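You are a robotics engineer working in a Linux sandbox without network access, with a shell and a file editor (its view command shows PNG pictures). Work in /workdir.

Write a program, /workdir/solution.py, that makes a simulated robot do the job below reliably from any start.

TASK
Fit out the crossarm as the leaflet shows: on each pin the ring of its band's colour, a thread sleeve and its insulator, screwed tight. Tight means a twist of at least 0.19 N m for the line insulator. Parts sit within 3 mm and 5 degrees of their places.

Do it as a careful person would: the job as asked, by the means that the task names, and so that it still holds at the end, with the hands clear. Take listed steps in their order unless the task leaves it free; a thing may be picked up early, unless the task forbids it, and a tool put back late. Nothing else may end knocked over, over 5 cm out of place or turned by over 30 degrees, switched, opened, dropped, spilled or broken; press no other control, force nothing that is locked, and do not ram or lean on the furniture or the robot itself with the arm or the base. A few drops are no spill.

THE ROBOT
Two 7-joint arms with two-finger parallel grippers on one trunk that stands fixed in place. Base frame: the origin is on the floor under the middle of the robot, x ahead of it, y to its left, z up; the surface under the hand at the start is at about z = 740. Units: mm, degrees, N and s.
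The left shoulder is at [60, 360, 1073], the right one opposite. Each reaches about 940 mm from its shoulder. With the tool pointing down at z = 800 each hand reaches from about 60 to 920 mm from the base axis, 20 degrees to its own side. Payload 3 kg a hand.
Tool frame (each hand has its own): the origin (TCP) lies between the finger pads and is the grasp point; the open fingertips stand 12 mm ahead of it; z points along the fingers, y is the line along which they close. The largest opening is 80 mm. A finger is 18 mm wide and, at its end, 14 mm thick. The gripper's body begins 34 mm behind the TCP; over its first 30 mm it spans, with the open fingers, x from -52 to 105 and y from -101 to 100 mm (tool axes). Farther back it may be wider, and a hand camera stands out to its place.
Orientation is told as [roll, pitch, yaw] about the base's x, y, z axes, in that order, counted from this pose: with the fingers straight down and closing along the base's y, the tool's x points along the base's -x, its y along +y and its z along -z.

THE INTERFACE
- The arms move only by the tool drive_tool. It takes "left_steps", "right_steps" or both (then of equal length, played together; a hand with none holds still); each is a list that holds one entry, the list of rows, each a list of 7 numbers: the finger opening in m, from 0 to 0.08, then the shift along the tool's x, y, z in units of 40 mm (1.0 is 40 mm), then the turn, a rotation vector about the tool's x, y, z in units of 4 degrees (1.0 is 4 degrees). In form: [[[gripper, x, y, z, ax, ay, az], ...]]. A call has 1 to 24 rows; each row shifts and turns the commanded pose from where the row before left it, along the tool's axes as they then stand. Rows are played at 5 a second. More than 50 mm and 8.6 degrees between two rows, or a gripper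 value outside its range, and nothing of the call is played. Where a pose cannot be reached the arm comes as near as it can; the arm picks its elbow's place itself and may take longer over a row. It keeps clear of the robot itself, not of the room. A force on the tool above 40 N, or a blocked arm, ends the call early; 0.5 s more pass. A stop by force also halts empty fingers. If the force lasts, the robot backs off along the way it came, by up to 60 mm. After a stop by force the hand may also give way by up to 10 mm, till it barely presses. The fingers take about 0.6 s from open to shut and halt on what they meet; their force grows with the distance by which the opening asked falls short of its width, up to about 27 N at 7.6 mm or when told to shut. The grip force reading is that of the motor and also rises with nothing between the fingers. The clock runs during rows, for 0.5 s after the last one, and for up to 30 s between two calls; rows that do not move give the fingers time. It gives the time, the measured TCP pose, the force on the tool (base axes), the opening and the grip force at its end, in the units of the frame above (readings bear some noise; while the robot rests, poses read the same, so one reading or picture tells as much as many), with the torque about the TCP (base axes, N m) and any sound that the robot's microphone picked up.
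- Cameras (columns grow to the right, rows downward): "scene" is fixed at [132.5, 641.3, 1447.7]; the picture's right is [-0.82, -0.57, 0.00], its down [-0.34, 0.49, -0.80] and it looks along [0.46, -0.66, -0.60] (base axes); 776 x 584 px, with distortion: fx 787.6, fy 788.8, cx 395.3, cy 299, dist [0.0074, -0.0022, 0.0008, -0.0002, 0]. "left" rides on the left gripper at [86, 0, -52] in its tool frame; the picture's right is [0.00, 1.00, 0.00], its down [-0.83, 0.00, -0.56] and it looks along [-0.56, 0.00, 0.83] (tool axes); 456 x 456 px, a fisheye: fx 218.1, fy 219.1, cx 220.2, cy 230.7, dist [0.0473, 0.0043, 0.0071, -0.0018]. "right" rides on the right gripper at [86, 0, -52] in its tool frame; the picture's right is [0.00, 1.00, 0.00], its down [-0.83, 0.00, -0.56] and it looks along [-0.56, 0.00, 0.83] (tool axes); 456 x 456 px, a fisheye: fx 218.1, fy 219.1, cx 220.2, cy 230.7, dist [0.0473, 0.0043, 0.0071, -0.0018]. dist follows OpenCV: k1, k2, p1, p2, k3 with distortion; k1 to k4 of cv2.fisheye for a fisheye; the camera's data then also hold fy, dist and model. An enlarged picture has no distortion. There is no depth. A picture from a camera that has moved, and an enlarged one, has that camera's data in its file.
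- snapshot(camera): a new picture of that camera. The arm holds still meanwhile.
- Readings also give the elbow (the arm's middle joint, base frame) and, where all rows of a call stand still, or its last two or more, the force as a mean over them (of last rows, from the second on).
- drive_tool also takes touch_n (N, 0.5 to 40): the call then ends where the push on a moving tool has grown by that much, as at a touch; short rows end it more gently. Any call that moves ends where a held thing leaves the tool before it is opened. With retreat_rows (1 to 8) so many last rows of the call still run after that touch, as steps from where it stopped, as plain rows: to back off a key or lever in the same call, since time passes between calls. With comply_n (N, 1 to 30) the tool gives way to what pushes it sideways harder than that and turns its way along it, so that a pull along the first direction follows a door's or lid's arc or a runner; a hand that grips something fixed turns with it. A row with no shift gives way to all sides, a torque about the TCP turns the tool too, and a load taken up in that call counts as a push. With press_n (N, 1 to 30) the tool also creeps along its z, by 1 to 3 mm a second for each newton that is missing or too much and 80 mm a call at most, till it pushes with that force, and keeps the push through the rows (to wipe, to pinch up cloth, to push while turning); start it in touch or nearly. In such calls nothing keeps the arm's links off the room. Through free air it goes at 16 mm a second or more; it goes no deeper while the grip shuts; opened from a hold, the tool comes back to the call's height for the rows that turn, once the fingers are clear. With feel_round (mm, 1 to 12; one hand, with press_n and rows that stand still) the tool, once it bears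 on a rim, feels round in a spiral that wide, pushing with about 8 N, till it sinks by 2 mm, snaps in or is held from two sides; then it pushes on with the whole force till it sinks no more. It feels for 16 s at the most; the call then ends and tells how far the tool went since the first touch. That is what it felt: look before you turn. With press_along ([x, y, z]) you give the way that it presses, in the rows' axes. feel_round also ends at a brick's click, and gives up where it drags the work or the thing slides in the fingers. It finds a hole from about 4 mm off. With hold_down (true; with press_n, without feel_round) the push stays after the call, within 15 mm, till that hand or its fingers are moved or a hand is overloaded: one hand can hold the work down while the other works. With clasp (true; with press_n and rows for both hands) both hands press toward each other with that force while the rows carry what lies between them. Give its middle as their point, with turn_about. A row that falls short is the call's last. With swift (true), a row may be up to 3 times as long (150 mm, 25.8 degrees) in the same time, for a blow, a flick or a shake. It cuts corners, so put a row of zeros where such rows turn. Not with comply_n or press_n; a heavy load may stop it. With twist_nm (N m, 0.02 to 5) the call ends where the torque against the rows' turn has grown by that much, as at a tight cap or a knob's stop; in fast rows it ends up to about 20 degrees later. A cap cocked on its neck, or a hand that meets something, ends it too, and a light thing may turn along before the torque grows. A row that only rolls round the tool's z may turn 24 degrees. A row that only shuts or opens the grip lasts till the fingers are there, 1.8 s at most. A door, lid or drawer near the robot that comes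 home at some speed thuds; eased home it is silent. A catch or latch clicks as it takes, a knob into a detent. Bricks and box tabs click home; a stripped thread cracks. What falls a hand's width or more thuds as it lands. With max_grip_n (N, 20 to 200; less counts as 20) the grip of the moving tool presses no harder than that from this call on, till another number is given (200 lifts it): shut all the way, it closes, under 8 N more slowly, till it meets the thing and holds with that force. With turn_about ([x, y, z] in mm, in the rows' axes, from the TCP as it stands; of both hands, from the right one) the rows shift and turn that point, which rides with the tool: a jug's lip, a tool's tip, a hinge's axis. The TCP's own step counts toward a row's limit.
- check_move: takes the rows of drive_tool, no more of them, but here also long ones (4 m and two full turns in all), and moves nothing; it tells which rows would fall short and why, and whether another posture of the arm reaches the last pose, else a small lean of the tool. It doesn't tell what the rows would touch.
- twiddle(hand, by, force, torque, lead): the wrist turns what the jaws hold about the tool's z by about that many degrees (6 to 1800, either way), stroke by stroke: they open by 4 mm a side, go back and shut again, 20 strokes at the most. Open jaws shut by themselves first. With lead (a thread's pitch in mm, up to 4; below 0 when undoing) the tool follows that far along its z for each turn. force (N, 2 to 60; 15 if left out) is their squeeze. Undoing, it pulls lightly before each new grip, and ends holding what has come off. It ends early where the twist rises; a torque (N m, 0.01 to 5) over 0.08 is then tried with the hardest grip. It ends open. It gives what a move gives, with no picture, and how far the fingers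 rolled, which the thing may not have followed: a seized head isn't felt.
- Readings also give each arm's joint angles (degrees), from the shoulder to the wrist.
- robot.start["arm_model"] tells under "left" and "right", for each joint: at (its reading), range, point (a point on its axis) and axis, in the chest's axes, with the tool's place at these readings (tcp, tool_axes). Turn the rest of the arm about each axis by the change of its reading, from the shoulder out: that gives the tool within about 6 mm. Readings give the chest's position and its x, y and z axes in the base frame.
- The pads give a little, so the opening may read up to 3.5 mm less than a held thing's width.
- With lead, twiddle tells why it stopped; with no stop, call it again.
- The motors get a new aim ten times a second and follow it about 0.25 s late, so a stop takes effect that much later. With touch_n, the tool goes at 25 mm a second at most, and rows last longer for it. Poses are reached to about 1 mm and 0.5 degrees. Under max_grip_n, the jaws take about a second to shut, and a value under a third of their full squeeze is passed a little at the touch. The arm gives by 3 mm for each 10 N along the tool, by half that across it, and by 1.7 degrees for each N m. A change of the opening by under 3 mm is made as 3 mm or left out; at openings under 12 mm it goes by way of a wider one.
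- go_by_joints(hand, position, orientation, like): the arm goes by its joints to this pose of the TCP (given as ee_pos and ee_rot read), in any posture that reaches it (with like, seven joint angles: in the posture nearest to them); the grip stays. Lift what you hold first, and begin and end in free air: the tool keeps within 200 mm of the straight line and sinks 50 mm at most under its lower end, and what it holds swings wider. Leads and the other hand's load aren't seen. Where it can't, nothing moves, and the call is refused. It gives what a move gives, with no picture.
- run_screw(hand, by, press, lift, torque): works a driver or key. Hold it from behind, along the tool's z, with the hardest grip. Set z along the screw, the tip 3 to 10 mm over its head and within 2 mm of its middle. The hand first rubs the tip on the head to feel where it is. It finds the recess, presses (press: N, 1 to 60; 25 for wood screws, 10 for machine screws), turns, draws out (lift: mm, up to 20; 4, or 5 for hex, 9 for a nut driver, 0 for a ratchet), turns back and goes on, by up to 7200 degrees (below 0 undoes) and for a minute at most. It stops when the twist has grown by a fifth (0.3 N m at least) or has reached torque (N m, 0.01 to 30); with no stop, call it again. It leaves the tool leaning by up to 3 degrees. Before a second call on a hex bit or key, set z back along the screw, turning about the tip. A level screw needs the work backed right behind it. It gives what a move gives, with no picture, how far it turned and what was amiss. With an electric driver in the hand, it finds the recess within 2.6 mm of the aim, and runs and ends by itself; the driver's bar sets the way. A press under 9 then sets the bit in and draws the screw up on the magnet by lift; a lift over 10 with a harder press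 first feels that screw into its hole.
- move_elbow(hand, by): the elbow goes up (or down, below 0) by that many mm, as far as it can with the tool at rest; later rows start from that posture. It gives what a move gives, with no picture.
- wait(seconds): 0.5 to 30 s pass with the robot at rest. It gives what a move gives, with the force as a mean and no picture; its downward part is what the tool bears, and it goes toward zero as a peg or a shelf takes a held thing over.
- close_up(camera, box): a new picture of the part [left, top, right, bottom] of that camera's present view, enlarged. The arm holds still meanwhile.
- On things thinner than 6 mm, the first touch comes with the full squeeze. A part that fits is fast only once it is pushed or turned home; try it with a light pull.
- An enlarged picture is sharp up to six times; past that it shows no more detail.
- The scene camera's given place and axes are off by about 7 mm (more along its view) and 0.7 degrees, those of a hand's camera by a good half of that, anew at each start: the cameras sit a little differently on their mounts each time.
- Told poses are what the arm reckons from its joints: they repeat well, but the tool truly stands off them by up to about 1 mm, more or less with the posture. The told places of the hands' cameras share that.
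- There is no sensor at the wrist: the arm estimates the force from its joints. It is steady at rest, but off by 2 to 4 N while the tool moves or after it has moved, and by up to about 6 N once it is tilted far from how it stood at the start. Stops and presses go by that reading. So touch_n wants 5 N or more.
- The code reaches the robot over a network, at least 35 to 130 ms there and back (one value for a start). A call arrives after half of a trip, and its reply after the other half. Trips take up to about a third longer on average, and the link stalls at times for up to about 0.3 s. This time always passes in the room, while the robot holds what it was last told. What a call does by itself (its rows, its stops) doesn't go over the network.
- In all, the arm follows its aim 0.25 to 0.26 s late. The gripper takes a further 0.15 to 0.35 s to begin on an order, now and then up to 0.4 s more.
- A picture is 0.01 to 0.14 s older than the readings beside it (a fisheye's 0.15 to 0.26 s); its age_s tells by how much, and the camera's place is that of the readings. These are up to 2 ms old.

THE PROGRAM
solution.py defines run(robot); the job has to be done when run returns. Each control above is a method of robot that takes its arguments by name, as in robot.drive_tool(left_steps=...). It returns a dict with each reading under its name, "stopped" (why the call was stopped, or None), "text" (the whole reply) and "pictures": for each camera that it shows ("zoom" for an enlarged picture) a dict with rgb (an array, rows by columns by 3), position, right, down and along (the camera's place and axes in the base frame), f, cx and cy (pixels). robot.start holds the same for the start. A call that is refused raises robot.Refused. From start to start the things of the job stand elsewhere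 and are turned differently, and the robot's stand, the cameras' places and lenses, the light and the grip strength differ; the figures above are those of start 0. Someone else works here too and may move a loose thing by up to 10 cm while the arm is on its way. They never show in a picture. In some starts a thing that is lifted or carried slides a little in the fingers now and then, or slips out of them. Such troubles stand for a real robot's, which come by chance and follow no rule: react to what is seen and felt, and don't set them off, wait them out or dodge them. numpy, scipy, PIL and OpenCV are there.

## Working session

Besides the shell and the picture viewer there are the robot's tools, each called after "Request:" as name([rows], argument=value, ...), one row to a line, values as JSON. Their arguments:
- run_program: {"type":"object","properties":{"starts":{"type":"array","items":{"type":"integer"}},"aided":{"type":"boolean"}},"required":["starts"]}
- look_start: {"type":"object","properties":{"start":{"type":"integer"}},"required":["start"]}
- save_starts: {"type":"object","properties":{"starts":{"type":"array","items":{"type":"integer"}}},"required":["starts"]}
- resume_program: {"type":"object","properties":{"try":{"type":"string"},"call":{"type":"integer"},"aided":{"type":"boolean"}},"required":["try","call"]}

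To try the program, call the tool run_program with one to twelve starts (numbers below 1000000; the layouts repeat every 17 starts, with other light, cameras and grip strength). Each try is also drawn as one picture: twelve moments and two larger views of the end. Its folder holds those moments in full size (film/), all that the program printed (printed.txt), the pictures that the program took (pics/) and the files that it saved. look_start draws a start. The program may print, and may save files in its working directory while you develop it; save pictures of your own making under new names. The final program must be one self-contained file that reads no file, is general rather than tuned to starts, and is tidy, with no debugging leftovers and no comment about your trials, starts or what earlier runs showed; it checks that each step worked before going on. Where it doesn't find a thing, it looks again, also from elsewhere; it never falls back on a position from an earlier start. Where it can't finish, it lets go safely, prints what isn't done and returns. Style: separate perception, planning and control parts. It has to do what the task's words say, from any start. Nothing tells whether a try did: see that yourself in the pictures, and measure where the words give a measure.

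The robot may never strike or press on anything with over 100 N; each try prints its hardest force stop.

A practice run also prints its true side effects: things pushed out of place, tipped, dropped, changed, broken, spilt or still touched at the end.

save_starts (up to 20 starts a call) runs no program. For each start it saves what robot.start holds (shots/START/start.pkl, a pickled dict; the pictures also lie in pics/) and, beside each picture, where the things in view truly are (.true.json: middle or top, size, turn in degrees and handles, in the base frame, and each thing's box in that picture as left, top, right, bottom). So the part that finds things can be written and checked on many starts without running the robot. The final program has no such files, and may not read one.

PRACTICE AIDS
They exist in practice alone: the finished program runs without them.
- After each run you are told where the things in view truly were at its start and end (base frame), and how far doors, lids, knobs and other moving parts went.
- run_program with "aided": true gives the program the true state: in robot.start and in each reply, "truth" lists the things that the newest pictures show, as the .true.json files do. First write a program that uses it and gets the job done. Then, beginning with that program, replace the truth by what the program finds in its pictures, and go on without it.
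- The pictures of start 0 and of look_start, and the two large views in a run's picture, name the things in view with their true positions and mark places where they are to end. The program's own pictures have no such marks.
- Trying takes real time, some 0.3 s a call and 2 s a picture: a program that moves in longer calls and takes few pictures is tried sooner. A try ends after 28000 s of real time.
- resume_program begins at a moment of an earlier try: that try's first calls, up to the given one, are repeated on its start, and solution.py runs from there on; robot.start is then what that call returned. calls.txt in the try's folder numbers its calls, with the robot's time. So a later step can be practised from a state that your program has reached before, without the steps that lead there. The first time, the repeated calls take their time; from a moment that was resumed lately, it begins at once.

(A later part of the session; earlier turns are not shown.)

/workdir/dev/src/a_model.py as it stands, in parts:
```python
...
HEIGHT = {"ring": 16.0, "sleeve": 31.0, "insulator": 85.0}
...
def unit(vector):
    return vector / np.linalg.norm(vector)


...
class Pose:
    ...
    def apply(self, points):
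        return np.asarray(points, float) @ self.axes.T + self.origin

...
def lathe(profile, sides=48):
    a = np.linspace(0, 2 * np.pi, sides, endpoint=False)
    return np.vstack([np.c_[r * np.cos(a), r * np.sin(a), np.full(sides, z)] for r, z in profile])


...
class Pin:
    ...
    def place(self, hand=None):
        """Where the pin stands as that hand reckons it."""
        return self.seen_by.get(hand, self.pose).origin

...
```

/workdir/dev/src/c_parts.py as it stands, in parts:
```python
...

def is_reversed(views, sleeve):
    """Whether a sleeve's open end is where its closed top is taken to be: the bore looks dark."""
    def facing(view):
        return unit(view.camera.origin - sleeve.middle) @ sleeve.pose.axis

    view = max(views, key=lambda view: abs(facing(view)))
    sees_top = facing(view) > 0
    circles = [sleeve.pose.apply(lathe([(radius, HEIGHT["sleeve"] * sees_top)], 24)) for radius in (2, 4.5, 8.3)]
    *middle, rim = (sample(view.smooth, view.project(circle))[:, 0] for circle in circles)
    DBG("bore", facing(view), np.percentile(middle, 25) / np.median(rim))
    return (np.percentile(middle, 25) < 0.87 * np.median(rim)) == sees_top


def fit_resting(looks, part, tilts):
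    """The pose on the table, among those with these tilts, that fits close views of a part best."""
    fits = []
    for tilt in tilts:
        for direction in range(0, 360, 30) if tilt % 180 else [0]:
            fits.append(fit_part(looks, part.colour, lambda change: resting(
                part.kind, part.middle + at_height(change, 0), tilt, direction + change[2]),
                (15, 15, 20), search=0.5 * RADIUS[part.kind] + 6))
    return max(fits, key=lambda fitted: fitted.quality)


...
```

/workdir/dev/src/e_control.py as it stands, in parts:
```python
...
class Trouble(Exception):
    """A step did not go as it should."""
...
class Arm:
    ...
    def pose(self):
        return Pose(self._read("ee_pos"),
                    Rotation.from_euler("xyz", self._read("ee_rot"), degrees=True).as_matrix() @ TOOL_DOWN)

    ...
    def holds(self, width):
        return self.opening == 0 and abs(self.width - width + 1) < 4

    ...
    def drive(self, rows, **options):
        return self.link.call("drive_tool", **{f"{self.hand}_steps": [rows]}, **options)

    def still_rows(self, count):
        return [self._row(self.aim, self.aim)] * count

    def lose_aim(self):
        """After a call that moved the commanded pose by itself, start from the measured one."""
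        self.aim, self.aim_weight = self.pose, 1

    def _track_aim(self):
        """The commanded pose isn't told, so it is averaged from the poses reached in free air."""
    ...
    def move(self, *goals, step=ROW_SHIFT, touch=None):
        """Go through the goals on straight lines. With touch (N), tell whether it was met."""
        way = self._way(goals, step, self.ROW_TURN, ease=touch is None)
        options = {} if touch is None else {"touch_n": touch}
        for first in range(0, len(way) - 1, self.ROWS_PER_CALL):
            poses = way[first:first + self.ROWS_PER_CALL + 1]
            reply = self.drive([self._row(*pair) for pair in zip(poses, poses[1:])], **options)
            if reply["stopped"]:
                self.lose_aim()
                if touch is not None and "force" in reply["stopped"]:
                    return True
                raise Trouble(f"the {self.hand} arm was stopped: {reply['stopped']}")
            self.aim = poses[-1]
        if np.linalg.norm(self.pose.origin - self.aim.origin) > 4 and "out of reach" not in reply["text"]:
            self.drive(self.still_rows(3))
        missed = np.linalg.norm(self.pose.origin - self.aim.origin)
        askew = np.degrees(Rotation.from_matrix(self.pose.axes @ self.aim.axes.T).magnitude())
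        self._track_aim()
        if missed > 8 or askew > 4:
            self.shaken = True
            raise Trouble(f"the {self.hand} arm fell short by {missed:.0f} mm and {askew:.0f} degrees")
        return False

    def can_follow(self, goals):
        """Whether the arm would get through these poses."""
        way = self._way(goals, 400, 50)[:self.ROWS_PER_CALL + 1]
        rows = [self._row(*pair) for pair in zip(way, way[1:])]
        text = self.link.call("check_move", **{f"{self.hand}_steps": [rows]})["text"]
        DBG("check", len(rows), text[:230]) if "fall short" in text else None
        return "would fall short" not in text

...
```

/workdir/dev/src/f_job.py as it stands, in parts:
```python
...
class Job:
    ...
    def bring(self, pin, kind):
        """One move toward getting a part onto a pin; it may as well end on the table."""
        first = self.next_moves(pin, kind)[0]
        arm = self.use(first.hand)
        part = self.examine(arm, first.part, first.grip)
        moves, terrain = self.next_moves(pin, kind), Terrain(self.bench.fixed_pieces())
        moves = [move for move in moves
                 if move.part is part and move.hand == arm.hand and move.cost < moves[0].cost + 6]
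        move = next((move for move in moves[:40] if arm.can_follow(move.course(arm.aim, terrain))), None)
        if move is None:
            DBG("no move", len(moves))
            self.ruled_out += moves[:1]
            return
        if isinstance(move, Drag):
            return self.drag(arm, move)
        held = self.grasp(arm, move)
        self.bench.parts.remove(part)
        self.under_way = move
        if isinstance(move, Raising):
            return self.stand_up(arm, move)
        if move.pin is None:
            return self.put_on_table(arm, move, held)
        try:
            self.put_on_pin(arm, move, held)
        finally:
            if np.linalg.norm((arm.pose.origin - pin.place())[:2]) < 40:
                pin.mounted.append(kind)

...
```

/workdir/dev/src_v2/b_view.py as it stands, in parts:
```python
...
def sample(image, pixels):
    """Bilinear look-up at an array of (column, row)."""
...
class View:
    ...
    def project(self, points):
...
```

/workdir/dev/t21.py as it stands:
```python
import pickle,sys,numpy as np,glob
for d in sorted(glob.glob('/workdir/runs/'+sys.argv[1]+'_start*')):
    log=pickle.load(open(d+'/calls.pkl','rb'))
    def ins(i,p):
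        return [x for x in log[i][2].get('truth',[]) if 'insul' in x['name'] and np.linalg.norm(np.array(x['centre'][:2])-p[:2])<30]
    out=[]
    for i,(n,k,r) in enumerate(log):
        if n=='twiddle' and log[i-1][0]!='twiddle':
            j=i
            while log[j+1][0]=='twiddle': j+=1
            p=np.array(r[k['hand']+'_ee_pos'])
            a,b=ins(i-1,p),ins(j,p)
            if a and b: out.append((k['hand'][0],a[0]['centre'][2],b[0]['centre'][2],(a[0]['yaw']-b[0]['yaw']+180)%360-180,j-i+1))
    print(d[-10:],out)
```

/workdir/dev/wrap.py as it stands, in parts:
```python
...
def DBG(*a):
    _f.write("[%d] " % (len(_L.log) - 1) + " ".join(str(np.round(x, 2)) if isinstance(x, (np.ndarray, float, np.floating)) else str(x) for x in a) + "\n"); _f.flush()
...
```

```bash
cd /workdir/dev && python3 - <<'E'
def rep(old,new):
    global s
    assert old in s, old
    s=s.replace(old,new)
p='src/c_parts.py'; s=open(p).read()
a=s.index('def is_reversed'); b=s.index('def fit_resting')
s=s[:a]+'''def is_reversed(views, sleeve):
    """Whether a sleeve's open end is where its flat top is taken to be: the bore is shaded unevenly."""
    def facing(view):
        return unit(view.camera.origin - sleeve.middle) @ sleeve.pose.axis

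    view = max(views, key=lambda view: abs(facing(view)))
    sees_top = facing(view) > 0
    disc = lathe([(radius, HEIGHT["sleeve"] * sees_top) for radius in (2, 4, 6)], 24)
    shade = np.log(sample(view.smooth, view.project(sleeve.pose.apply(disc)))[:, 0] + 6)
    slope = np.c_[disc[:, :2], np.ones(len(disc))]
    uneven = shade - slope @ np.linalg.lstsq(slope, shade, rcond=None)[0]
    DBG("bore", facing(view), round(float(shade.std() * 100), 1), round(float(uneven.std() * 100), 1))
    return (shade.std() > 0.065 and uneven.std() > 0.015) == sees_top


'''+s[b:]
open(p,'w').write(s)
p='src/f_job.py'; s=open(p).read()
rep('''            if np.linalg.norm((arm.pose.origin - pin.place())[:2]) < 40:
''','''            if not arm.holds(move.width) and np.linalg.norm((arm.pose.origin - pin.place())[:2]) < 40:
''')
open(p,'w').write(s)
p='src/e_control.py'; s=open(p).read()
a=s.index('            self.aim = poses[-1]'); b=s.index('    def can_follow')
s=s[:a]+'''            self.aim = poses[-1]
            if "out of reach" in reply["text"]:
                self._check_arrival()
        if np.linalg.norm(self.pose.origin - self.aim.origin) > 4:
            self.drive(self.still_rows(3))
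        self._check_arrival()
        self._track_aim()
        return False

    def _check_arrival(self):
        missed = np.linalg.norm(self.pose.origin - self.aim.origin)
        askew = np.degrees(Rotation.from_matrix(self.pose.axes @ self.aim.axes.T).magnitude())
        if missed > 8 or askew > 4:
            self.shaken = True
            self.lose_aim()
            raise Trouble(f"the {self.hand} arm fell short by {missed:.0f} mm and {askew:.0f} degrees")

'''+s[b:]
open(p,'w').write(s)
E
./build.sh
```

```text
(no output)
```

Request:
run_program(starts=[34,35,36,37,38,39,40,41,42,43], aided=true)

```text
start 34: the program ran to its end; ended at 1206 s after 440 calls; force stops 0; side effects: none; picture: runs/025_start34/film.png
truly, at the start (base frame, mm): phase ring middle [652.0, -66.0, 748.0], turned -134.0 degrees; thread sleeve middle [633.0, 15.0, 755.0], turned 92.0 degrees; phase ring middle [404.0, 84.0, 748.0], turned 161.0 degrees; thread sleeve middle [528.0, -49.0, 755.0], turned 104.0 degrees; phase ring middle [474.0, 169.0, 748.0], turned 162.0 degrees; thread sleeve middle [453.0, -148.0, 755.0], turned -146.0 degrees; phase ring middle [704.0, -376.0, 748.0], turned 51.0 degrees; thread sleeve middle [537.0, 73.0, 755.0], turned -6.0 degrees; line insulator middle [710.0, 307.0, 782.0], turned -7.0 degrees; line insulator middle [690.0, -166.0, 782.0], turned -138.0 degrees; line insulator middle [422.0, -250.0, 782.0], turned 165.0 degrees; line insulator middle [690.0, 190.0, 782.0], turned -119.0 degrees; leaflet middle [864.0, -30.0, 873.0], turned -90.0 degrees
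truly, at the end (base frame, mm): phase ring middle [571.0, 270.0, 806.0], turned 180.0 degrees; thread sleeve middle [570.0, 70.0, 867.0], turned 18.0 degrees; phase ring middle [570.0, 69.0, 806.0], turned 174.0 degrees; phase ring middle [570.0, -130.0, 806.0], turned 95.0 degrees; line insulator middle [570.0, 270.0, 866.0], turned -21.0 degrees; line insulator middle [570.0, 70.0, 866.0], turned -158.0 degrees; line insulator middle [570.0, -130.0, 866.0], turned -179.0 degrees; line insulator middle [570.0, -330.0, 866.0], turned -147.0 degrees
setback: the right arm was stopped: stopped in row 4 (right hand): the held thin
setback: the right arm was stopped: stopped in row 6 (right hand): the held thin
done

start 35: the program ran to its end; ended at 904 s after 330 calls; force stops 1, the hardest at 40 N; side effects: none; picture: runs/025_start35/film.png
truly, at the start (base frame, mm): phase ring middle [414.0, 56.0, 748.0], turned -143.0 degrees; thread sleeve middle [679.0, 300.0, 755.0], turned 117.0 degrees; phase ring middle [616.0, 105.0, 748.0], turned 43.0 degrees; thread sleeve middle [499.0, 249.0, 755.0], turned 26.0 degrees; phase ring middle [481.0, 123.0, 748.0], turned 13.0 degrees; thread sleeve middle [508.0, 59.0, 755.0], turned 160.0 degrees; phase ring middle [625.0, 174.0, 748.0], turned 148.0 degrees; thread sleeve middle [688.0, 9.0, 755.0], turned 19.0 degrees; line insulator middle [835.0, 462.0, 782.0], turned -115.0 degrees; line insulator middle [369.0, -96.0, 782.0], turned 11.0 degrees; line insulator middle [764.0, -237.0, 782.0], turned 164.0 degrees; line insulator middle [358.0, 339.0, 782.0], turned -13.0 degrees; leaflet middle [864.0, 120.0, 873.0], turned -90.0 degrees
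truly, at the end (base frame, mm): phase ring middle [570.0, 219.0, 806.0], turned -22.0 degrees; phase ring middle [570.0, 20.0, 806.0], turned -52.0 degrees; phase ring middle [570.0, -180.0, 806.0], turned 10.0 degrees; thread sleeve middle [570.0, -180.0, 867.0], turned 46.0 degrees; line insulator middle [570.0, 420.0, 866.0], turned -130.0 degrees; line insulator middle [570.0, 220.0, 866.0], turned 64.0 degrees; line insulator middle [570.0, 20.0, 866.0], turned -172.0 degrees; line insulator middle [570.0, -180.0, 866.0], turned -55.0 degrees
done

start 36: the program ran to its end; ended at 932 s after 346 calls; force stops 0; side effects: none; picture: runs/025_start36/film.png
truly, at the start (base frame, mm): phase ring middle [661.0, -56.0, 748.0], turned 98.0 degrees; thread sleeve middle [524.0, 67.0, 755.0], turned 136.0 degrees; phase ring middle [531.0, 255.0, 748.0], turned -116.0 degrees; thread sleeve middle [766.0, 120.0, 755.0], turned -22.0 degrees; phase ring middle [558.0, 4.0, 748.0], turned 48.0 degrees; thread sleeve middle [679.0, 123.0, 755.0], turned -124.0 degrees; phase ring middle [713.0, -348.0, 748.0], turned 101.0 degrees; thread sleeve middle [708.0, 67.0, 755.0], turned 99.0 degrees; line insulator middle [764.0, 382.0, 782.0], turned 63.0 degrees; line insulator middle [717.0, -200.0, 782.0], turned 174.0 degrees; line insulator middle [578.0, -383.0, 782.0], turned 72.0 degrees; line insulator middle [728.0, 224.0, 782.0], turned -102.0 degrees
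truly, at the end (base frame, mm): phase ring middle [620.0, 320.0, 806.0], turned 56.0 degrees; phase ring middle [620.0, 121.0, 806.0], turned -176.0 degrees; phase ring middle [619.0, -80.0, 806.0], turned 103.0 degrees; line insulator middle [620.0, 320.0, 866.0], turned 63.0 degrees; line insulator middle [620.0, 120.0, 866.0], turned -153.0 degrees; line insulator middle [620.0, -80.0, 866.0], turned 101.0 degrees; line insulator middle [620.0, -280.0, 866.0], turned -131.0 degrees
done

start 37: the program ran to its end; ended at 1021 s after 381 calls; force stops 1, the hardest at 57 N; side effects: none; picture: runs/025_start37/film.png
truly, at the start (base frame, mm): phase ring middle [349.0, -50.0, 748.0], turned 82.0 degrees; thread sleeve middle [653.0, -2.0, 755.0], turned 82.0 degrees; phase ring middle [525.0, 51.0, 748.0], turned -30.0 degrees; thread sleeve middle [639.0, 81.0, 755.0], turned -18.0 degrees; phase ring middle [466.0, 117.0, 748.0], turned -26.0 degrees; thread sleeve middle [417.0, -34.0, 755.0], turned -6.0 degrees; phase ring middle [472.0, -34.0, 748.0], turned 144.0 degrees; thread sleeve middle [483.0, -141.0, 755.0], turned 44.0 degrees; line insulator middle [661.0, 444.0, 782.0], turned -108.0 degrees; line insulator middle [687.0, -107.0, 782.0], turned -86.0 degrees; line insulator middle [687.0, -316.0, 782.0], turned -90.0 degrees; line insulator middle [695.0, 294.0, 782.0], turned 92.0 degrees
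truly, at the end (base frame, mm): phase ring middle [571.0, 170.0, 806.0], turned -96.0 degrees; phase ring middle [570.0, -30.0, 806.0], turned -88.0 degrees; line insulator middle [570.0, 370.0, 866.0], turned -143.0 degrees; line insulator middle [570.0, 170.0, 866.0], turned -17.0 degrees; line insulator middle [570.0, -30.0, 866.0], turned -76.0 degrees; line insulator middle [570.0, -230.0, 866.0], turned 33.0 degrees
setback: the sleeve is not on the pin
setback: the orange sleeve is no longer where it was
setback: the orange sleeve is no longer where it was
done

start 38: the program ran to its end; ended at 894 s after 340 calls; force stops 0; side effects: none; picture: runs/025_start38/film.png
truly, at the start (base frame, mm): phase ring middle [550.0, 173.0, 748.0], turned -147.0 degrees; thread sleeve middle [485.0, 146.0, 755.0], turned 34.0 degrees; phase ring middle [460.0, 299.0, 748.0], turned -108.0 degrees; thread sleeve middle [517.0, 265.0, 755.0], turned 111.0 degrees; phase ring middle [532.0, 67.0, 748.0], turned 14.0 degrees; thread sleeve middle [767.0, 288.0, 755.0], turned -77.0 degrees; phase ring middle [771.0, 138.0, 748.0], turned -3.0 degrees; thread sleeve middle [701.0, 82.0, 755.0], turned 24.0 degrees; line insulator middle [796.0, 502.0, 782.0], turned 12.0 degrees; line insulator middle [715.0, -44.0, 782.0], turned -74.0 degrees; line insulator middle [433.0, -34.0, 782.0], turned -127.0 degrees; line insulator middle [567.0, 489.0, 782.0], turned -127.0 degrees
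truly, at the end (base frame, mm): phase ring middle [620.0, 420.0, 806.0], turned 173.0 degrees; phase ring middle [620.0, 219.0, 806.0], turned -106.0 degrees; phase ring middle [620.0, 19.0, 806.0], turned 96.0 degrees; phase ring middle [619.0, -180.0, 806.0], turned 154.0 degrees; line insulator middle [620.0, 420.0, 866.0], turned 10.0 degrees; line insulator middle [620.0, 20.0, 866.0], turned -21.0 degrees; line insulator middle [620.0, 220.0, 866.0], turned -88.0 degrees; line insulator middle [620.0, -180.0, 866.0], turned -17.0 degrees
setback: the left arm was stopped: stopped in row 10 (left hand): the held thing
setback: the right arm was stopped: stopped in row 5 (right hand): the held thin
done

start 39: the program ran to its end; ended at 956 s after 344 calls; force stops 0; side effects: none; picture: runs/025_start39/film.png
truly, at the start (base frame, mm): phase ring middle [451.0, -108.0, 748.0], turned 54.0 degrees; thread sleeve middle [751.0, 102.0, 755.0], turned 1.0 degrees; phase ring middle [815.0, 24.0, 748.0], turned 102.0 degrees; thread sleeve middle [621.0, 190.0, 755.0], turned -50.0 degrees; phase ring middle [549.0, -79.0, 748.0], turned 7.0 degrees; thread sleeve middle [541.0, -460.0, 755.0], turned 164.0 degrees; phase ring middle [504.0, -287.0, 748.0], turned 36.0 degrees; thread sleeve middle [610.0, -88.0, 755.0], turned 102.0 degrees; line insulator middle [829.0, 255.0, 782.0], turned -149.0 degrees; line insulator middle [783.0, -304.0, 782.0], turned -109.0 degrees; line insulator middle [646.0, -568.0, 782.0], turned -35.0 degrees; line insulator middle [733.0, -146.0, 782.0], turned -53.0 degrees
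truly, at the end (base frame, mm): phase ring middle [670.0, 170.0, 806.0], turned 85.0 degrees; thread sleeve middle [670.0, -29.0, 867.0], turned -73.0 degrees; phase ring middle [669.0, -30.0, 806.0], turned 162.0 degrees; thread sleeve middle [670.0, 170.0, 867.0], turned 55.0 degrees; phase ring middle [671.0, -230.0, 806.0], turned 40.0 degrees; thread sleeve middle [670.0, -430.0, 867.0], turned -166.0 degrees; phase ring middle [670.0, -430.0, 806.0], turned 16.0 degrees; thread sleeve middle [670.0, -230.0, 867.0], turned 163.0 degrees; line insulator middle [670.0, 170.0, 866.0], turned -150.0 degrees; line insulator middle [670.0, -30.0, 866.0], turned -60.0 degrees; line insulator middle [670.0, -230.0, 866.0], turned -6.0 degrees; line insulator middle [670.0, -430.0, 866.0], turned -9.0 degrees
setback: the sleeve did not go onto the red pin
done

start 40: the program ran to its end; ended at 962 s after 334 calls; force stops 0; side effects: none; picture: runs/025_start40/film.png
truly, at the start (base frame, mm): phase ring middle [461.0, 228.0, 748.0], turned -36.0 degrees; thread sleeve middle [527.0, -18.0, 755.0], turned 86.0 degrees; phase ring middle [735.0, 114.0, 748.0], turned -64.0 degrees; thread sleeve middle [497.0, 155.0, 755.0], turned -163.0 degrees; phase ring middle [715.0, -31.0, 748.0], turned 130.0 degrees; thread sleeve middle [671.0, 108.0, 755.0], turned 87.0 degrees; phase ring middle [577.0, 94.0, 748.0], turned 108.0 degrees; thread sleeve middle [465.0, -260.0, 755.0], turned -39.0 degrees; line insulator middle [727.0, 328.0, 782.0], turned -151.0 degrees; line insulator middle [737.0, -173.0, 782.0], turned -32.0 degrees; line insulator middle [751.0, -337.0, 782.0], turned 77.0 degrees; line insulator middle [736.0,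 208.0, 782.0], turned -90.0 degrees
truly, at the end (base frame, mm): phase ring middle [620.0, 320.0, 806.0], turned -20.0 degrees; phase ring middle [620.0, 120.0, 806.0], turned 14.0 degrees; phase ring middle [620.0, -80.0, 806.0], turned -151.0 degrees; phase ring middle [620.0, -280.0, 806.0], turned 159.0 degrees; line insulator middle [620.0, 320.0, 866.0], turned -165.0 degrees; line insulator middle [620.0, 120.0, 866.0], turned -5.0 degrees; line insulator middle [620.0, -80.0, 866.0], turned 97.0 degrees; line insulator middle [620.0, -280.0, 866.0], turned -147.0 degrees
done

start 41: the program ran to its end; ended at 1029 s after 370 calls; force stops 0; side effects: none; picture: runs/025_start41/film.png
truly, at the start (base frame, mm): phase ring middle [476.0, 7.0, 748.0], turned -112.0 degrees; thread sleeve middle [668.0, 218.0, 755.0], turned -163.0 degrees; phase ring middle [709.0, 95.0, 748.0], turned -20.0 degrees; thread sleeve middle [437.0, 195.0, 755.0], turned -33.0 degrees; phase ring middle [552.0, 117.0, 748.0], turned 82.0 degrees; thread sleeve middle [749.0, -82.0, 755.0], turned 28.0 degrees; phase ring middle [544.0, -34.0, 748.0], turned 179.0 degrees; thread sleeve middle [600.0, -407.0, 755.0], turned 27.0 degrees; line insulator middle [686.0, 363.0, 782.0], turned 136.0 degrees; line insulator middle [486.0, -250.0, 782.0], turned -106.0 degrees; line insulator middle [752.0, -392.0, 782.0], turned 154.0 degrees; line insulator middle [755.0, 203.0, 782.0], turned 100.0 degrees; leaflet middle [914.0, -30.0, 873.0], turned -90.0 degrees
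truly, at the end (base frame, mm): phase ring middle [620.0, 270.0, 806.0], turned -168.0 degrees; phase ring middle [620.0, 71.0, 806.0], turned 79.0 degrees; phase ring middle [620.0, -131.0, 806.0], turned -3.0 degrees; phase ring middle [620.0, -330.0, 806.0], turned -118.0 degrees; line insulator middle [620.0, 270.0, 866.0], turned 156.0 degrees; line insulator middle [620.0, 70.0, 866.0], turned -44.0 degrees; line insulator middle [620.0, -130.0, 866.0], turned 176.0 degrees; line insulator middle [620.0, -330.0, 866.0], turned 26.0 degrees
setback: the fingers did not get the ring
setback: the left arm was stopped: stopped in row 5 (left hand): the held thing 
done

start 42: the program ran to its end; ended at 939 s after 361 calls; force stops 0; side effects: none; picture: runs/025_start42/film.png
truly, at the start (base frame, mm): phase ring middle [688.0, 150.0, 748.0], turned -165.0 degrees; thread sleeve middle [581.0, 8.0, 755.0], turned -94.0 degrees; phase ring middle [474.0, 161.0, 748.0], turned -84.0 degrees; thread sleeve middle [391.0, -31.0, 755.0], turned -2.0 degrees; phase ring middle [565.0, 411.0, 748.0], turned -41.0 degrees; thread sleeve middle [552.0, -109.0, 755.0], turned -90.0 degrees; phase ring middle [406.0, 55.0, 748.0], turned 23.0 degrees; thread sleeve middle [560.0, 205.0, 755.0], turned 156.0 degrees; line insulator middle [782.0, 498.0, 782.0], turned -89.0 degrees; line insulator middle [715.0, 35.0, 782.0], turned 52.0 degrees; line insulator middle [420.0, -169.0, 782.0], turned 67.0 degrees; line insulator middle [714.0, 246.0, 782.0], turned 177.0 degrees
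truly, at the end (base frame, mm): phase ring middle [620.0, 420.0, 806.0], turned -143.0 degrees; phase ring middle [620.0, 220.0, 806.0], turned -84.0 degrees; phase ring middle [620.0, 21.0, 806.0], turned -120.0 degrees; phase ring middle [619.0, -181.0, 806.0], turned -1.0 degrees; line insulator middle [620.0, 420.0, 866.0], turned -94.0 degrees; line insulator middle [620.0, 220.0, 866.0], turned 26.0 degrees; line insulator middle [620.0, 20.0, 866.0], turned 101.0 degrees; line insulator middle [620.0, -180.0, 866.0], turned -105.0 degrees
done

start 43: the program ran to its end; ended at 911 s after 324 calls; force stops 0; side effects: none; picture: runs/025_start43/film.png
truly, at the start (base frame, mm): phase ring middle [491.0, -72.0, 748.0], turned -116.0 degrees; thread sleeve middle [752.0, -258.0, 755.0], turned 50.0 degrees; phase ring middle [805.0, -46.0, 748.0], turned 179.0 degrees; thread sleeve middle [610.0, -86.0, 755.0], turned 125.0 degrees; phase ring middle [632.0, 77.0, 748.0], turned 17.0 degrees; thread sleeve middle [566.0, -94.0, 755.0], turned 18.0 degrees; phase ring middle [612.0, -325.0, 748.0], turned 62.0 degrees; thread sleeve middle [711.0, -105.0, 755.0], turned 12.0 degrees; line insulator middle [834.0, 280.0, 782.0], turned -82.0 degrees; line insulator middle [787.0, -163.0, 782.0], turned -11.0 degrees; line insulator middle [737.0, -355.0, 782.0], turned 131.0 degrees; line insulator middle [747.0, 53.0, 782.0], turned 129.0 degrees
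truly, at the end (base frame, mm): phase ring middle [671.0, 270.0, 806.0], turned -114.0 degrees; phase ring middle [670.0, 69.0, 806.0], turned 169.0 degrees; phase ring middle [669.0, -130.0, 806.0], turned 88.0 degrees; thread sleeve middle [670.0, 70.0, 867.0], turned 1.0 degrees; thread sleeve middle [670.0, -130.0, 867.0], turned 71.0 degrees; line insulator middle [670.0, 270.0, 866.0], turned -99.0 degrees; line insulator middle [670.0, 70.0, 866.0], turned 42.0 degrees; line insulator middle [670.0, -130.0, 866.0], turned 175.0 degrees; line insulator middle [670.0, -330.0, 866.0], turned 42.0 degrees
done
```

```bash
cd /workdir/dev; ls; wc -l src/*; cat build.sh; python3 t21.py 025
```

```text
bores.pkl
build.sh
e1.py
e2.py
e3.py
e4.py
e5.py
e6.py
e7.py
e8.py
exp_drop.py
exp_head.py
exp_slip.py
exp_thread.py
exp_thread2.py
exp_tight.py
holds_017.pkl
lib0.py
mk_holds.py
mont.py
rp.py
src
src_v1
src_v2
t1.py
t10.py
t2.py
t20.py
t21.py
t22.py
t23.py
t24.py
t25.py
t26.py
t27.py
t28.py
t29.py
t3.py
t30.py
t31.py
t32.py
t33.py
t34.py
t35.py
t4.py
t5.py
t6.py
t7.py
t8.py
t9.py
truth.py
vis.py
wrap.py
x1.py
x2.py
x3.py
  246 src/a_model.py
  258 src/b_view.py
  128 src/c_edges.py
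  158 src/c_parts.py
  490 src/d_plan.py
  217 src/e_control.py
  392 src/f_job.py
 1889 total
#!/bin/bash
# build.sh [final | experiment.py]
cd /workdir/dev
if [ "$1" = final ]; then cat src/*.py | grep -v '^ *DBG(' > ../solution.py
else cat src/*.py $1 wrap.py > ../solution.py; fi
python3 -m py_compile ../solution.py && rm -rf ../__pycache__
25_start34 [('l', 878.0, 866.0, -41.0, 1), ('l', 866.0, 866.0, 38.0, 1), ('r', 878.0, 866.0, -40.0, 1), ('r', 866.0, 866.0, 38.0, 1), ('r', 878.0, 866.0, -40.0, 1), ('r', 866.0, 866.0, 39.0, 1), ('l', 878.0, 866.0, 0.0, 1), ('l', 866.0, 866.0, -3.0, 1)]
25_start35 [('l', 878.0, 866.0, -30.0, 1), ('l', 866.0, 866.0, 27.0, 1), ('l', 878.0, 866.0, 0.0, 1), ('l', 866.0, 866.0, -1.0, 1), ('l', 878.0, 866.0, -1.0, 1), ('r', 878.0, 866.0, -29.0, 1), ('r', 866.0, 866.0, 26.0, 1)]
25_start36 [('l', 878.0, 866.0, 0.0, 1), ('l', 866.0, 866.0, -1.0, 1), ('l', 878.0, 866.0, 0.0, 1), ('l', 866.0, 866.0, -2.0, 1), ('r', 878.0, 866.0, -30.0, 1), ('r', 866.0, 866.0, 30.0, 1), ('r', 878.0, 866.0, -1.0, 1)]
25_start37 [('l', 878.0, 866.0, -29.0, 1), ('l', 866.0, 866.0, 27.0, 1), ('l', 878.0, 866.0, 0.0, 1), ('l', 866.0, 866.0, -3.0, 1), ('r', 878.0, 866.0, -30.0, 1), ('r', 866.0, 866.0, 29.0, 1), ('r', 878.0, 866.0, -3.0, 1)]
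25_start38 [('l', 878.0, 866.0, -30.0, 1), ('l', 866.0, 866.0, 29.0, 1), ('l', 878.0, 866.0, -4.0, 1), ('l', 878.0, 866.0, -1.0, 1), ('l', 866.0, 866.0, 0.0, 1), ('r', 878.0, 866.0, -30.0, 1), ('r', 866.0, 866.0, 28.0, 1)]
25_start39 [('l', 878.0, 866.0, -10.0, 1), ('l', 866.0, 866.0, 8.0, 1), ('r', 878.0, 866.0, -10.0, 1), ('r', 866.0, 866.0, 8.0, 1), ('r', 878.0, 866.0, 0.0, 1), ('r', 866.0, 866.0, -2.0, 1), ('r', 878.0, 866.0, -1.0, 1)]
25_start40 [('l', 878.0, 866.0, 0.0, 1), ('l', 866.0, 866.0, 12.0, 1), ('l', 878.0, 866.0, 0.0, 1), ('l', 866.0, 866.0, -1.0, 1), ('r', 878.0, 868.0, -180.0, 1), ('r', 868.0, 866.0, 179.0, 1), ('r', 878.0, 866.0, 0.0, 1), ('r', 866.0, 866.0, -3.0, 1)]
25_start41 [('l', 878.0, 866.0, -1.0, 1), ('l', 866.0, 866.0, 0.0, 1), ('l', 878.0, 866.0, 0.0, 1), ('l', 866.0, 866.0, -2.0, 1), ('r', 878.0, 866.0, -38.0, 1), ('r', 866.0, 866.0, 34.0, 1), ('r', 878.0, 871.0, -131.0, 1), ('r', 871.0, 866.0, 130.0, 1)]
25_start42 [('l', 878.0, 866.0, -3.0, 1), ('l', 878.0, 866.0, -3.0, 1), ('l', 878.0, 866.0, -10.0, 1), ('l', 866.0, 866.0, 7.0, 1), ('r', 878.0, 866.0, -40.0, 1), ('r', 866.0, 866.0, 38.0, 1)]
25_start43 [('l', 878.0, 866.0, -29.0, 1), ('l', 866.0, 866.0, 29.0, 1), ('l', 878.0, 866.0, -10.0, 1), ('l', 866.0, 866.0, 9.0, 1), ('r', 878.0, 866.0, -8.0, 1), ('r', 866.0, 866.0, 8.0, 1), ('r', 878.0, 866.0, -3.0, 1)]
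```

```bash
cd /workdir/dev; cat src/f_job.py
```

```text
# ============================================================================
# The job
# ============================================================================

SURVEY_Z = 1100.0
SURVEY_STOPS = ((480, 380), (700, 340), (670, 80), (460, 100))
PARKING_PLACE, PARKING_POSTURE = (450, 540), (-25, -20, 0, 138, 0, 62, -25)
PIN_LOOKS = ((90, 0, 0), (0, -30, 30), (-90, 0, 0))    # yaw, step aside and rise of the tool over a pin
SURVEY_YAWS = (0, 60, -45, 130)
TOUCH_N, DRAG_N, PRESS_N, TIGHT_NM = 6.0, 7.0, 9.0, 0.5
SEAT_TOLERANCE = {"ring": 8.0, "sleeve": 3.5, "insulator": 4.0}     # for heights as the camera measures them
ROUNDS, GOES_PER_ROUND = 4, 3


class Job:
    def __init__(self, robot):
        self.link = Link(robot)
        self.arms = {hand: Arm(self.link, hand) for hand in HANDS}
        self.bench, self.upset = None, False
        self.under_way = None       # the move whose part is in the hand
        self.ruled_out = []         # moves that the arms could not follow
        self.survey_yaws = itertools.cycle(SURVEY_YAWS)

    # ---- getting about

    def go(self, arm, goal, held=None):
        arm.move(*route(arm.hand, arm.aim, goal, arm.width, Terrain(self.bench.fixed_pieces()), held))

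    def park(self, arm):
        """Take an arm up and aside, and put its elbow right."""
        place = tool_pose([PARKING_PLACE[0], PARKING_PLACE[1] * SIDE[arm.hand], SURVEY_Z], 0)
        if np.linalg.norm(arm.aim.origin - place.origin) > 20:
            try:
                arm.move(*over(arm.aim, place, SURVEY_Z))
            except Trouble:
                if arm.pose.origin[2] < SURVEY_Z - 60:
                    raise
        if arm.twisted or np.linalg.norm(arm.aim.origin - place.origin) > 20:
            arm.straighten(place.origin, PARKING_POSTURE)

    def use(self, hand):
        """The arm of that hand, in a good posture and with the other one out of its way."""
        for arm in self.arms.values():
            if arm.hand != hand:
                self.park(arm)
        if self.arms[hand].twisted:
            self.park(self.arms[hand])
        return self.arms[hand]

    # ---- looking

    def survey(self):
        """Wide views from all over the table, by hand; each survey looks from new sides."""
        views, yaw = {hand: [] for hand in HANDS}, next(self.survey_yaws)
        for hand in HANDS:
            arm = self.use(hand)
            arm.set_opening(80)
            for x, y in SURVEY_STOPS:
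                arm.move(*over(arm.aim, tool_pose([x, y * SIDE[hand], SURVEY_Z], -yaw * SIDE[hand]), SURVEY_Z))
                views[hand].append(arm.wide_view())
        return views

    def learn_bench(self):
        """Find the crossarm and the leaflet, calibrate the cameras on the pins, and find the parts."""
        for _ in SURVEY_YAWS:
            views = self.survey()
            pins = find_pins(views["left"] + views["right"])
            if pins:
                break
        else:
            raise Trouble("the crossarm's pins were not found")
        self.bench = Bench(pins)
        self.bench.leaflet = find_leaflet(views["left"] + views["right"], self.bench.bar)
        for hand in HANDS[::-1]:
            self.learn_pins(self.use(hand))
        for pin in pins:
            pin.pose = next(iter(pin.seen_by.values()), pin.pose)
        for hand in HANDS:
            for view in views[hand]:
                view.set_mount(self.arms[hand].mount)
                note_parts(self.bench, view)
        DBG("parts", [(p.colour, p.middle[:2].round().tolist(), round(float(p.quality), 2)) for p in self.bench.parts])

    def learn_pins(self, arm):
        """Look closely at each pin that the arm can work at, from several sides."""
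        looks = []
        for extra in (0, 35, -35):
            for number, pin in enumerate(self.bench.pins):
                above = at_height(pin.place(), PIN_TOP + 45)
                middle = middle_yaw(arm.hand, above) + extra
                if strain(arm.hand, tool_pose(at_height(above, ABOVE_PIN + 90), middle)) == np.inf:
                    continue
                for yaw, aside, rise in PIN_LOOKS[::(-1) ** number]:
                    pose = tool_pose(above + rise * UP, middle + yaw)
                    pose = pose.shifted(aside * pose.axes[:, 1])
                    if strain(arm.hand, pose) < np.inf:
                        self.go(arm, pose)
                        band = box_corners((-BAND_HALF_LENGTH, -BAR_HALF_WIDTH, BAR_TOP - TABLE_Z),
                                           (BAND_HALF_LENGTH, BAR_HALF_WIDTH, BAR_TOP - TABLE_Z))
                        points = np.vstack([pin.pose.apply(band), at_height(above, PIN_TOP + 8)])
                        looks.append((arm.close_view(points, 10), pin))
            if not looks:
                return
            arm.mount, poses, agree = calibrate(looks, np.zeros(6))
            if agree > 0.55:
                for pin, pose in poses.items():
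                    pin.seen_by[arm.hand] = pose
                return

    def search(self):
        for views in self.survey().values():
            for view in views:
                note_parts(self.bench, view)

    def close_look(self, arm, part):
        view = arm.close_view(np.vstack(part.pieces()), 8 + 0.4 * RADIUS[part.kind])
        return view, view.silhouette(self.bench.fixed_pieces(), grow=4)

    def look_again(self, arm, part, looks):
        """A close look at a part from another side than these."""
        poses = look_poses(arm.hand, part, arm.aim, Terrain(self.bench.pieces(part)))
        self.go(arm, max(poses, default=arm.aim, key=lambda pose: all(
            np.linalg.norm(pose.apply(CAMERA_IN_TOOL) - view.camera.origin) > 90 for view, _ in looks)))
        return self.close_look(arm, part)

    def examine(self, arm, part, near):
        """Go over a part and measure how it rests; it replaces the one in the bench's list."""
        poses = look_poses(arm.hand, part, near, Terrain(self.bench.pieces(part)))
        if not poses:
            raise Trouble(f"the {part.kind} is out of sight")
        self.go(arm, poses[0])
        note_parts(self.bench, arm.wide_view())
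        alike = [other for other in self.bench.parts if other.colour == part.colour]
        found = min(alike, key=lambda other: np.linalg.norm(other.middle - part.middle), default=None)
        if found is None or np.linalg.norm(found.middle - part.middle) > 60:
            raise Trouble(f"the {part.colour} {part.kind} is no longer where it was")
        self.bench.parts.remove(found)
        looks = [self.close_look(arm, found)]
        fitted = fit_resting(looks, found, [0])
        DBG("examine", part.colour, part.middle - fitted.middle, fitted.middle, fitted.quality, TRUE(fitted.middle))
        if fitted.quality < 0.65:
            looks.append(self.look_again(arm, found, looks))
            fitted = fit_resting(looks, found, RESTING_TILTS[part.kind])
            DBG("examine2", fitted.middle, fitted.pose.axis, fitted.quality, TRUE(fitted.middle))
            if fitted.quality < 0.35:
                raise Trouble(f"what looked like the {part.colour} {part.kind} is something else")
        if part.kind == "sleeve":
            if fitted.lies:
                looks.append(self.look_again(arm, fitted, []))
            if is_reversed([view for view, _ in looks], fitted):
                fitted = fitted.reversed()
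        self.bench.parts.append(fitted)
        return fitted

    def measure_hold(self, arm, move, held):
        """How a held part now sits in the fingers; the same one if it has not moved."""
        if not arm.holds(move.width):
            raise Trouble(f"the {held.kind} is no longer in the hand")
        seen = fit_held(arm.close_view(arm.pose.apply(np.vstack(held.pieces())), 14), held)
        moved = np.linalg.norm(seen.middle - held.middle) > 2.2 or angle_between(seen.pose.axis, held.pose.axis) > 5
        DBG("hold", held.colour, seen.quality, seen.middle - held.middle, round(angle_between(seen.pose.axis, held.pose.axis)), "MOVED" * bool(moved), TRUE(arm.pose.apply(held.middle)), round(angle_between(arm.pose.axes @ held.pose.axis, UP)))
        return seen if moved and seen.quality > 0.25 else held

    def height_on_pin(self, arm, pin, kind):
        """How high the foot of the part of that kind on a pin is; None if three looks show none."""
        place = pin.place(arm.hand)
        above = at_height(place, max(ABOVE_PIN + 30, SEAT_Z[kind] + HEIGHT[kind] + 45))
        middle = middle_yaw(arm.hand, above)
        yaw = np.clip(wrap(lean_and_yaw(arm.hand, arm.aim)[1] - middle), -120, 120)
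        for turned in np.array([0, -60, -120]) * np.sign(yaw) + yaw:
            self.go(arm, tool_pose(above, middle + turned))
            ends = [at_height(place, z) for z in (SEAT_Z[kind], max(SEAT_Z[kind] + HEIGHT[kind] + 15, PIN_TOP))]
            height = height_on_pin(arm.close_view(np.array(ends), RADIUS[kind] + 5), pin.colour_for(kind), place)
            DBG("on pin", kind, height and height - SEAT_Z[kind], TRUE(at_height(place, SEAT_Z[kind] + HEIGHT[kind] / 2), kind))
            if height is not None:
                return height
        return None

    # ---- handling

    def approach(self, arm, move, short_by=0.0):
        arm.set_opening(move.opening)
        self.go(arm, move.above_part)
        if arm.move(move.grip.shifted(short_by * UP), step=5, touch=TOUCH_N + 2):
            raise Trouble(f"the hand met something on its way to the {move.part.kind}")
        arm.settle(move.grip, within=0.6)

    def drag(self, arm, move):
        shift = move.release.origin - move.grip.origin
        self.approach(arm, move, short_by=4)
        DBG("drag", move.part.colour, move.cost, move.opening, shift, TRUE(move.part.middle))
        arm.wipe(shift, DRAG_N)
        move.part.pose = move.part.pose.shifted(shift)
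        DBG("dragged", arm.pose.origin - move.release.origin, arm.force, TRUE(move.part.middle))
        arm.move(arm.aim.at_height(ABOVE_PIN + 30))
        arm.set_opening(80)

    def grasp(self, arm, move):
        """Close the fingers on a part; returns it in the tool's frame."""
        self.approach(arm, move)
        arm.set_opening(0)
        DBG("pick", arm.hand, move.part.colour, move.cost, arm.width, arm.pose.origin - move.grip.origin, round(angle_between(move.grip.axis, -UP)), move.release and round(angle_between(move.release.axis, -UP)), "pin" if move.pin else "raise" if isinstance(move, Raising) else "aside", "cramped" * (move.opening < move.width + 9), TRUE(move.part.middle))
        if not arm.holds(move.width):
            raise Trouble(f"the fingers did not get the {move.part.kind}")
        return replace(move.held, pose=move.held.pose.shifted(arm.pose.local(move.grip.origin) * [1, 0, 1]))

    def hover(self, arm, move, held):
        """Carry a part to above its target, allowing for how it sits in the fingers by then."""
        above = move.target.shifted(move.rise)
        for _ in range(3):
            self.go(arm, above @ held.pose.inverse(), held)
            before, held = held, self.measure_hold(arm, move, held)
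            if held is before:
                break
        arm.settle(above @ held.pose.inverse())
        return held

    def let_go(self, arm, move):
        arm.set_opening(move.opening)
        self.under_way = None
        arm.move(arm.aim.at_height(max(arm.aim.origin[2] + 40, ABOVE_PIN + 30)))

    def put_on_table(self, arm, move, held):
        self.hover(arm, move, held)
        arm.move(arm.aim.shifted(-move.rise), step=5, touch=TOUCH_N)
        self.bench.parts.append(settled(move))
        self.let_go(arm, move)

    def stand_up(self, arm, move):
        arm.move(*move.arc, step=10)
        self.bench.parts.append(settled(move))
        self.let_go(arm, move)

    def lower_onto_pin(self, arm, held):
        """Lower a part that is over its pin, feeling for the pin if it sticks. Tells whether it went on."""
        def short_by():
            return (arm.pose @ held.pose).origin[2] - RELEASE_Z[held.kind]

        touched = arm.move(arm.aim.shifted(-UP * (short_by() + (0 if held.kind == "ring" else 4))), step=3, touch=TOUCH_N)
        DBG("lowered", held.kind, touched, short_by(), arm.force)
        if short_by() > (20 if held.kind == "ring" else 5):
            arm.feel_down(PRESS_N)
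            DBG("felt", held.kind, short_by(), arm.force)
        return short_by() < (25 if held.kind == "ring" else 14)

    def put_on_pin(self, arm, move, held):
        for _ in range(3):
            held = self.hover(arm, move, held)
            if self.lower_onto_pin(arm, held):
                return self.let_go(arm, move)
        raise Trouble(f"the {held.kind} did not go onto the {move.pin.colour} pin")

    def grasp_on_pin(self, arm, pin, kind, height):
        """Close the fingers on a part that is on a pin, from straight above; returns the move and the part as held."""
        part = Part(pin.colour_for(kind), Pose(at_height(pin.place(arm.hand), height)))
        grip = tool_pose(part.pose.apply(UP * GRIP_HEIGHTS[kind][0]), middle_yaw(arm.hand, part.middle))
        move = Move(arm.hand, part, grip, opening_for(GRIP_WIDTH[kind]))
        return move, self.grasp(arm, move)

    def screw_tight(self, arm, pin, height):
        """Turn the insulator on a pin home. Tells whether the twist rose as asked."""
        move, _ = self.grasp_on_pin(arm, pin, "insulator", height or SEAT_Z["insulator"] + THREAD_LENGTH / 2)
        if height is None or height < SEAT_Z["insulator"] + THREAD_LENGTH / 2:
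            # It may have dropped past the start of the thread: it takes there when it is drawn up.
            caught = arm.move(arm.aim.shifted((THREAD_LENGTH + 1) * UP), step=2, touch=TOUCH_N + 2)
            DBG("drawn up", caught, arm.pose.origin[2] - move.grip.origin[2])
        tight = any(arm.twiddle(move.opening, 360 * THREAD_LENGTH / THREAD_PITCH, TIGHT_NM) for _ in range(3))
        self.let_go(arm, move)
        return tight

    def recover(self):
        """Leave both hands empty and raised; a part that is still held goes back to where it came from."""
        move = self.under_way
        for arm in self.arms.values():
            arm.lose_aim()
            if move and move.hand == arm.hand and arm.holds(move.width):
                if arm.shaken:
                    self.park(arm)
                self.put_on_table(arm, replace(move, release=move.grip, pin=None), move.held)
            if arm.opening == 0:
                arm.set_opening(min(arm.width + 20, 80))
            if arm.aim.origin[2] < SURVEY_Z - 100:
                arm.move(arm.aim.at_height(SURVEY_Z - 90))
                arm.set_opening(80)
                if self.bench:
                    note_parts(self.bench, arm.wide_view())
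        self.under_way = None

    # ---- the steps

    def next_moves(self, pin, kind):
        """The best list of moves toward getting a part of that kind onto a pin."""
        for part in candidates(self.bench, pin, kind):
            for moves in plans(self.bench, part, pin):
                moves = [move for move in moves if not any(move.is_like(other) for other in self.ruled_out)]
                if moves:
                    return moves
        self.search()
        raise Trouble(f"no {pin.colour_for(kind)} {kind} was found that can be taken")

    def bring(self, pin, kind):
        """One move toward getting a part onto a pin; it may as well end on the table."""
        first = self.next_moves(pin, kind)[0]
        arm = self.use(first.hand)
        part = self.examine(arm, first.part, first.grip)
        moves, terrain = self.next_moves(pin, kind), Terrain(self.bench.fixed_pieces())
        moves = [move for move in moves
                 if move.part is part and move.hand == arm.hand and move.cost < moves[0].cost + 6]
        move = next((move for move in moves[:40] if arm.can_follow(move.course(arm.aim, terrain))), None)
        if move is None:
            DBG("no move", len(moves))
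            self.ruled_out += moves[:1]
            return
        if isinstance(move, Drag):
            return self.drag(arm, move)
        held = self.grasp(arm, move)
        self.bench.parts.remove(part)
        self.under_way = move
        if isinstance(move, Raising):
            return self.stand_up(arm, move)
        if move.pin is None:
            return self.put_on_table(arm, move, held)
        try:
            self.put_on_pin(arm, move, held)
        finally:
            if not arm.holds(move.width) and np.linalg.norm((arm.pose.origin - pin.place())[:2]) < 40:
                pin.mounted.append(kind)

    def finish(self, pin, kind):
        """See to it that the part on a pin is seated, and an insulator tight."""
        reach_from = SHOULDER if kind == "insulator" else {hand: arm.aim.origin for hand, arm in self.arms.items()}
        arm = self.use(min(pin.seen_by, key=lambda hand: np.linalg.norm(reach_from[hand] - pin.place())))
        height, ready = self.height_on_pin(arm, pin, kind), True
        if kind == "insulator":
            try:
                ready = self.screw_tight(arm, pin, height)
            finally:
                if height is None and arm.opening == 0 and arm.width < GRIP_WIDTH["sleeve"] + 4:
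                    pin.mounted.remove(kind)
            height = self.height_on_pin(arm, pin, kind) or SEAT_Z[kind]
        elif height is None:
            pin.mounted.remove(kind)
            raise Trouble(f"the {kind} is not on the pin")
        elif height > SEAT_Z[kind] + SEAT_TOLERANCE[kind]:
            move, held = self.grasp_on_pin(arm, pin, kind, max(height, RELEASE_Z[kind]))
            self.lower_onto_pin(arm, held)
            self.let_go(arm, move)
        if not ready or height > SEAT_Z[kind] + SEAT_TOLERANCE[kind]:
            raise Trouble(f"the {kind} is not home yet")
        pin.done.append(kind)

    def work_on(self, pin, kind):
        if kind not in pin.mounted:
            self.bring(pin, kind)
        if kind in pin.mounted:
            self.finish(pin, kind)

    def stand_clear(self):
        for arm in self.arms.values():
            self.park(arm)

    def attempt(self, action, *arguments):
        """Do something, after clearing up whatever went wrong before. Tells whether it went well."""
        try:
            if self.upset:
                self.recover()
            self.upset = False
            action(*arguments)
        except (Trouble, ValueError, cv2.error) as trouble:
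            print(f"setback: {trouble}"[:80])
            DBG("TROUBLE", action.__name__, [getattr(a, "colour", a) for a in arguments], trouble, "" if isinstance(trouble, Trouble) else _tb.format_exc())
            self.upset = True
        return not self.upset

    def do(self):
        """Returns what is left undone."""
        if any(self.attempt(self.learn_bench) for _ in range(3)):
            for (step, kind), _, pin in itertools.product(enumerate(STEPS), range(ROUNDS), self.bench.pins):
                for _ in range(GOES_PER_ROUND):
                    if len(pin.done) == step:
                        self.attempt(self.work_on, pin, kind)
            undone = [f"the {kind} on the {pin.colour} pin"
                      for kind in STEPS for pin in self.bench.pins if kind not in pin.done]
        else:
            undone = ["all of it"]
        any(self.attempt(self.stand_clear) for _ in range(3))
        return undone


def run(robot):
    undone = Job(robot).do()
    print("not done: " + ", ".join(undone) if undone else "done")
```

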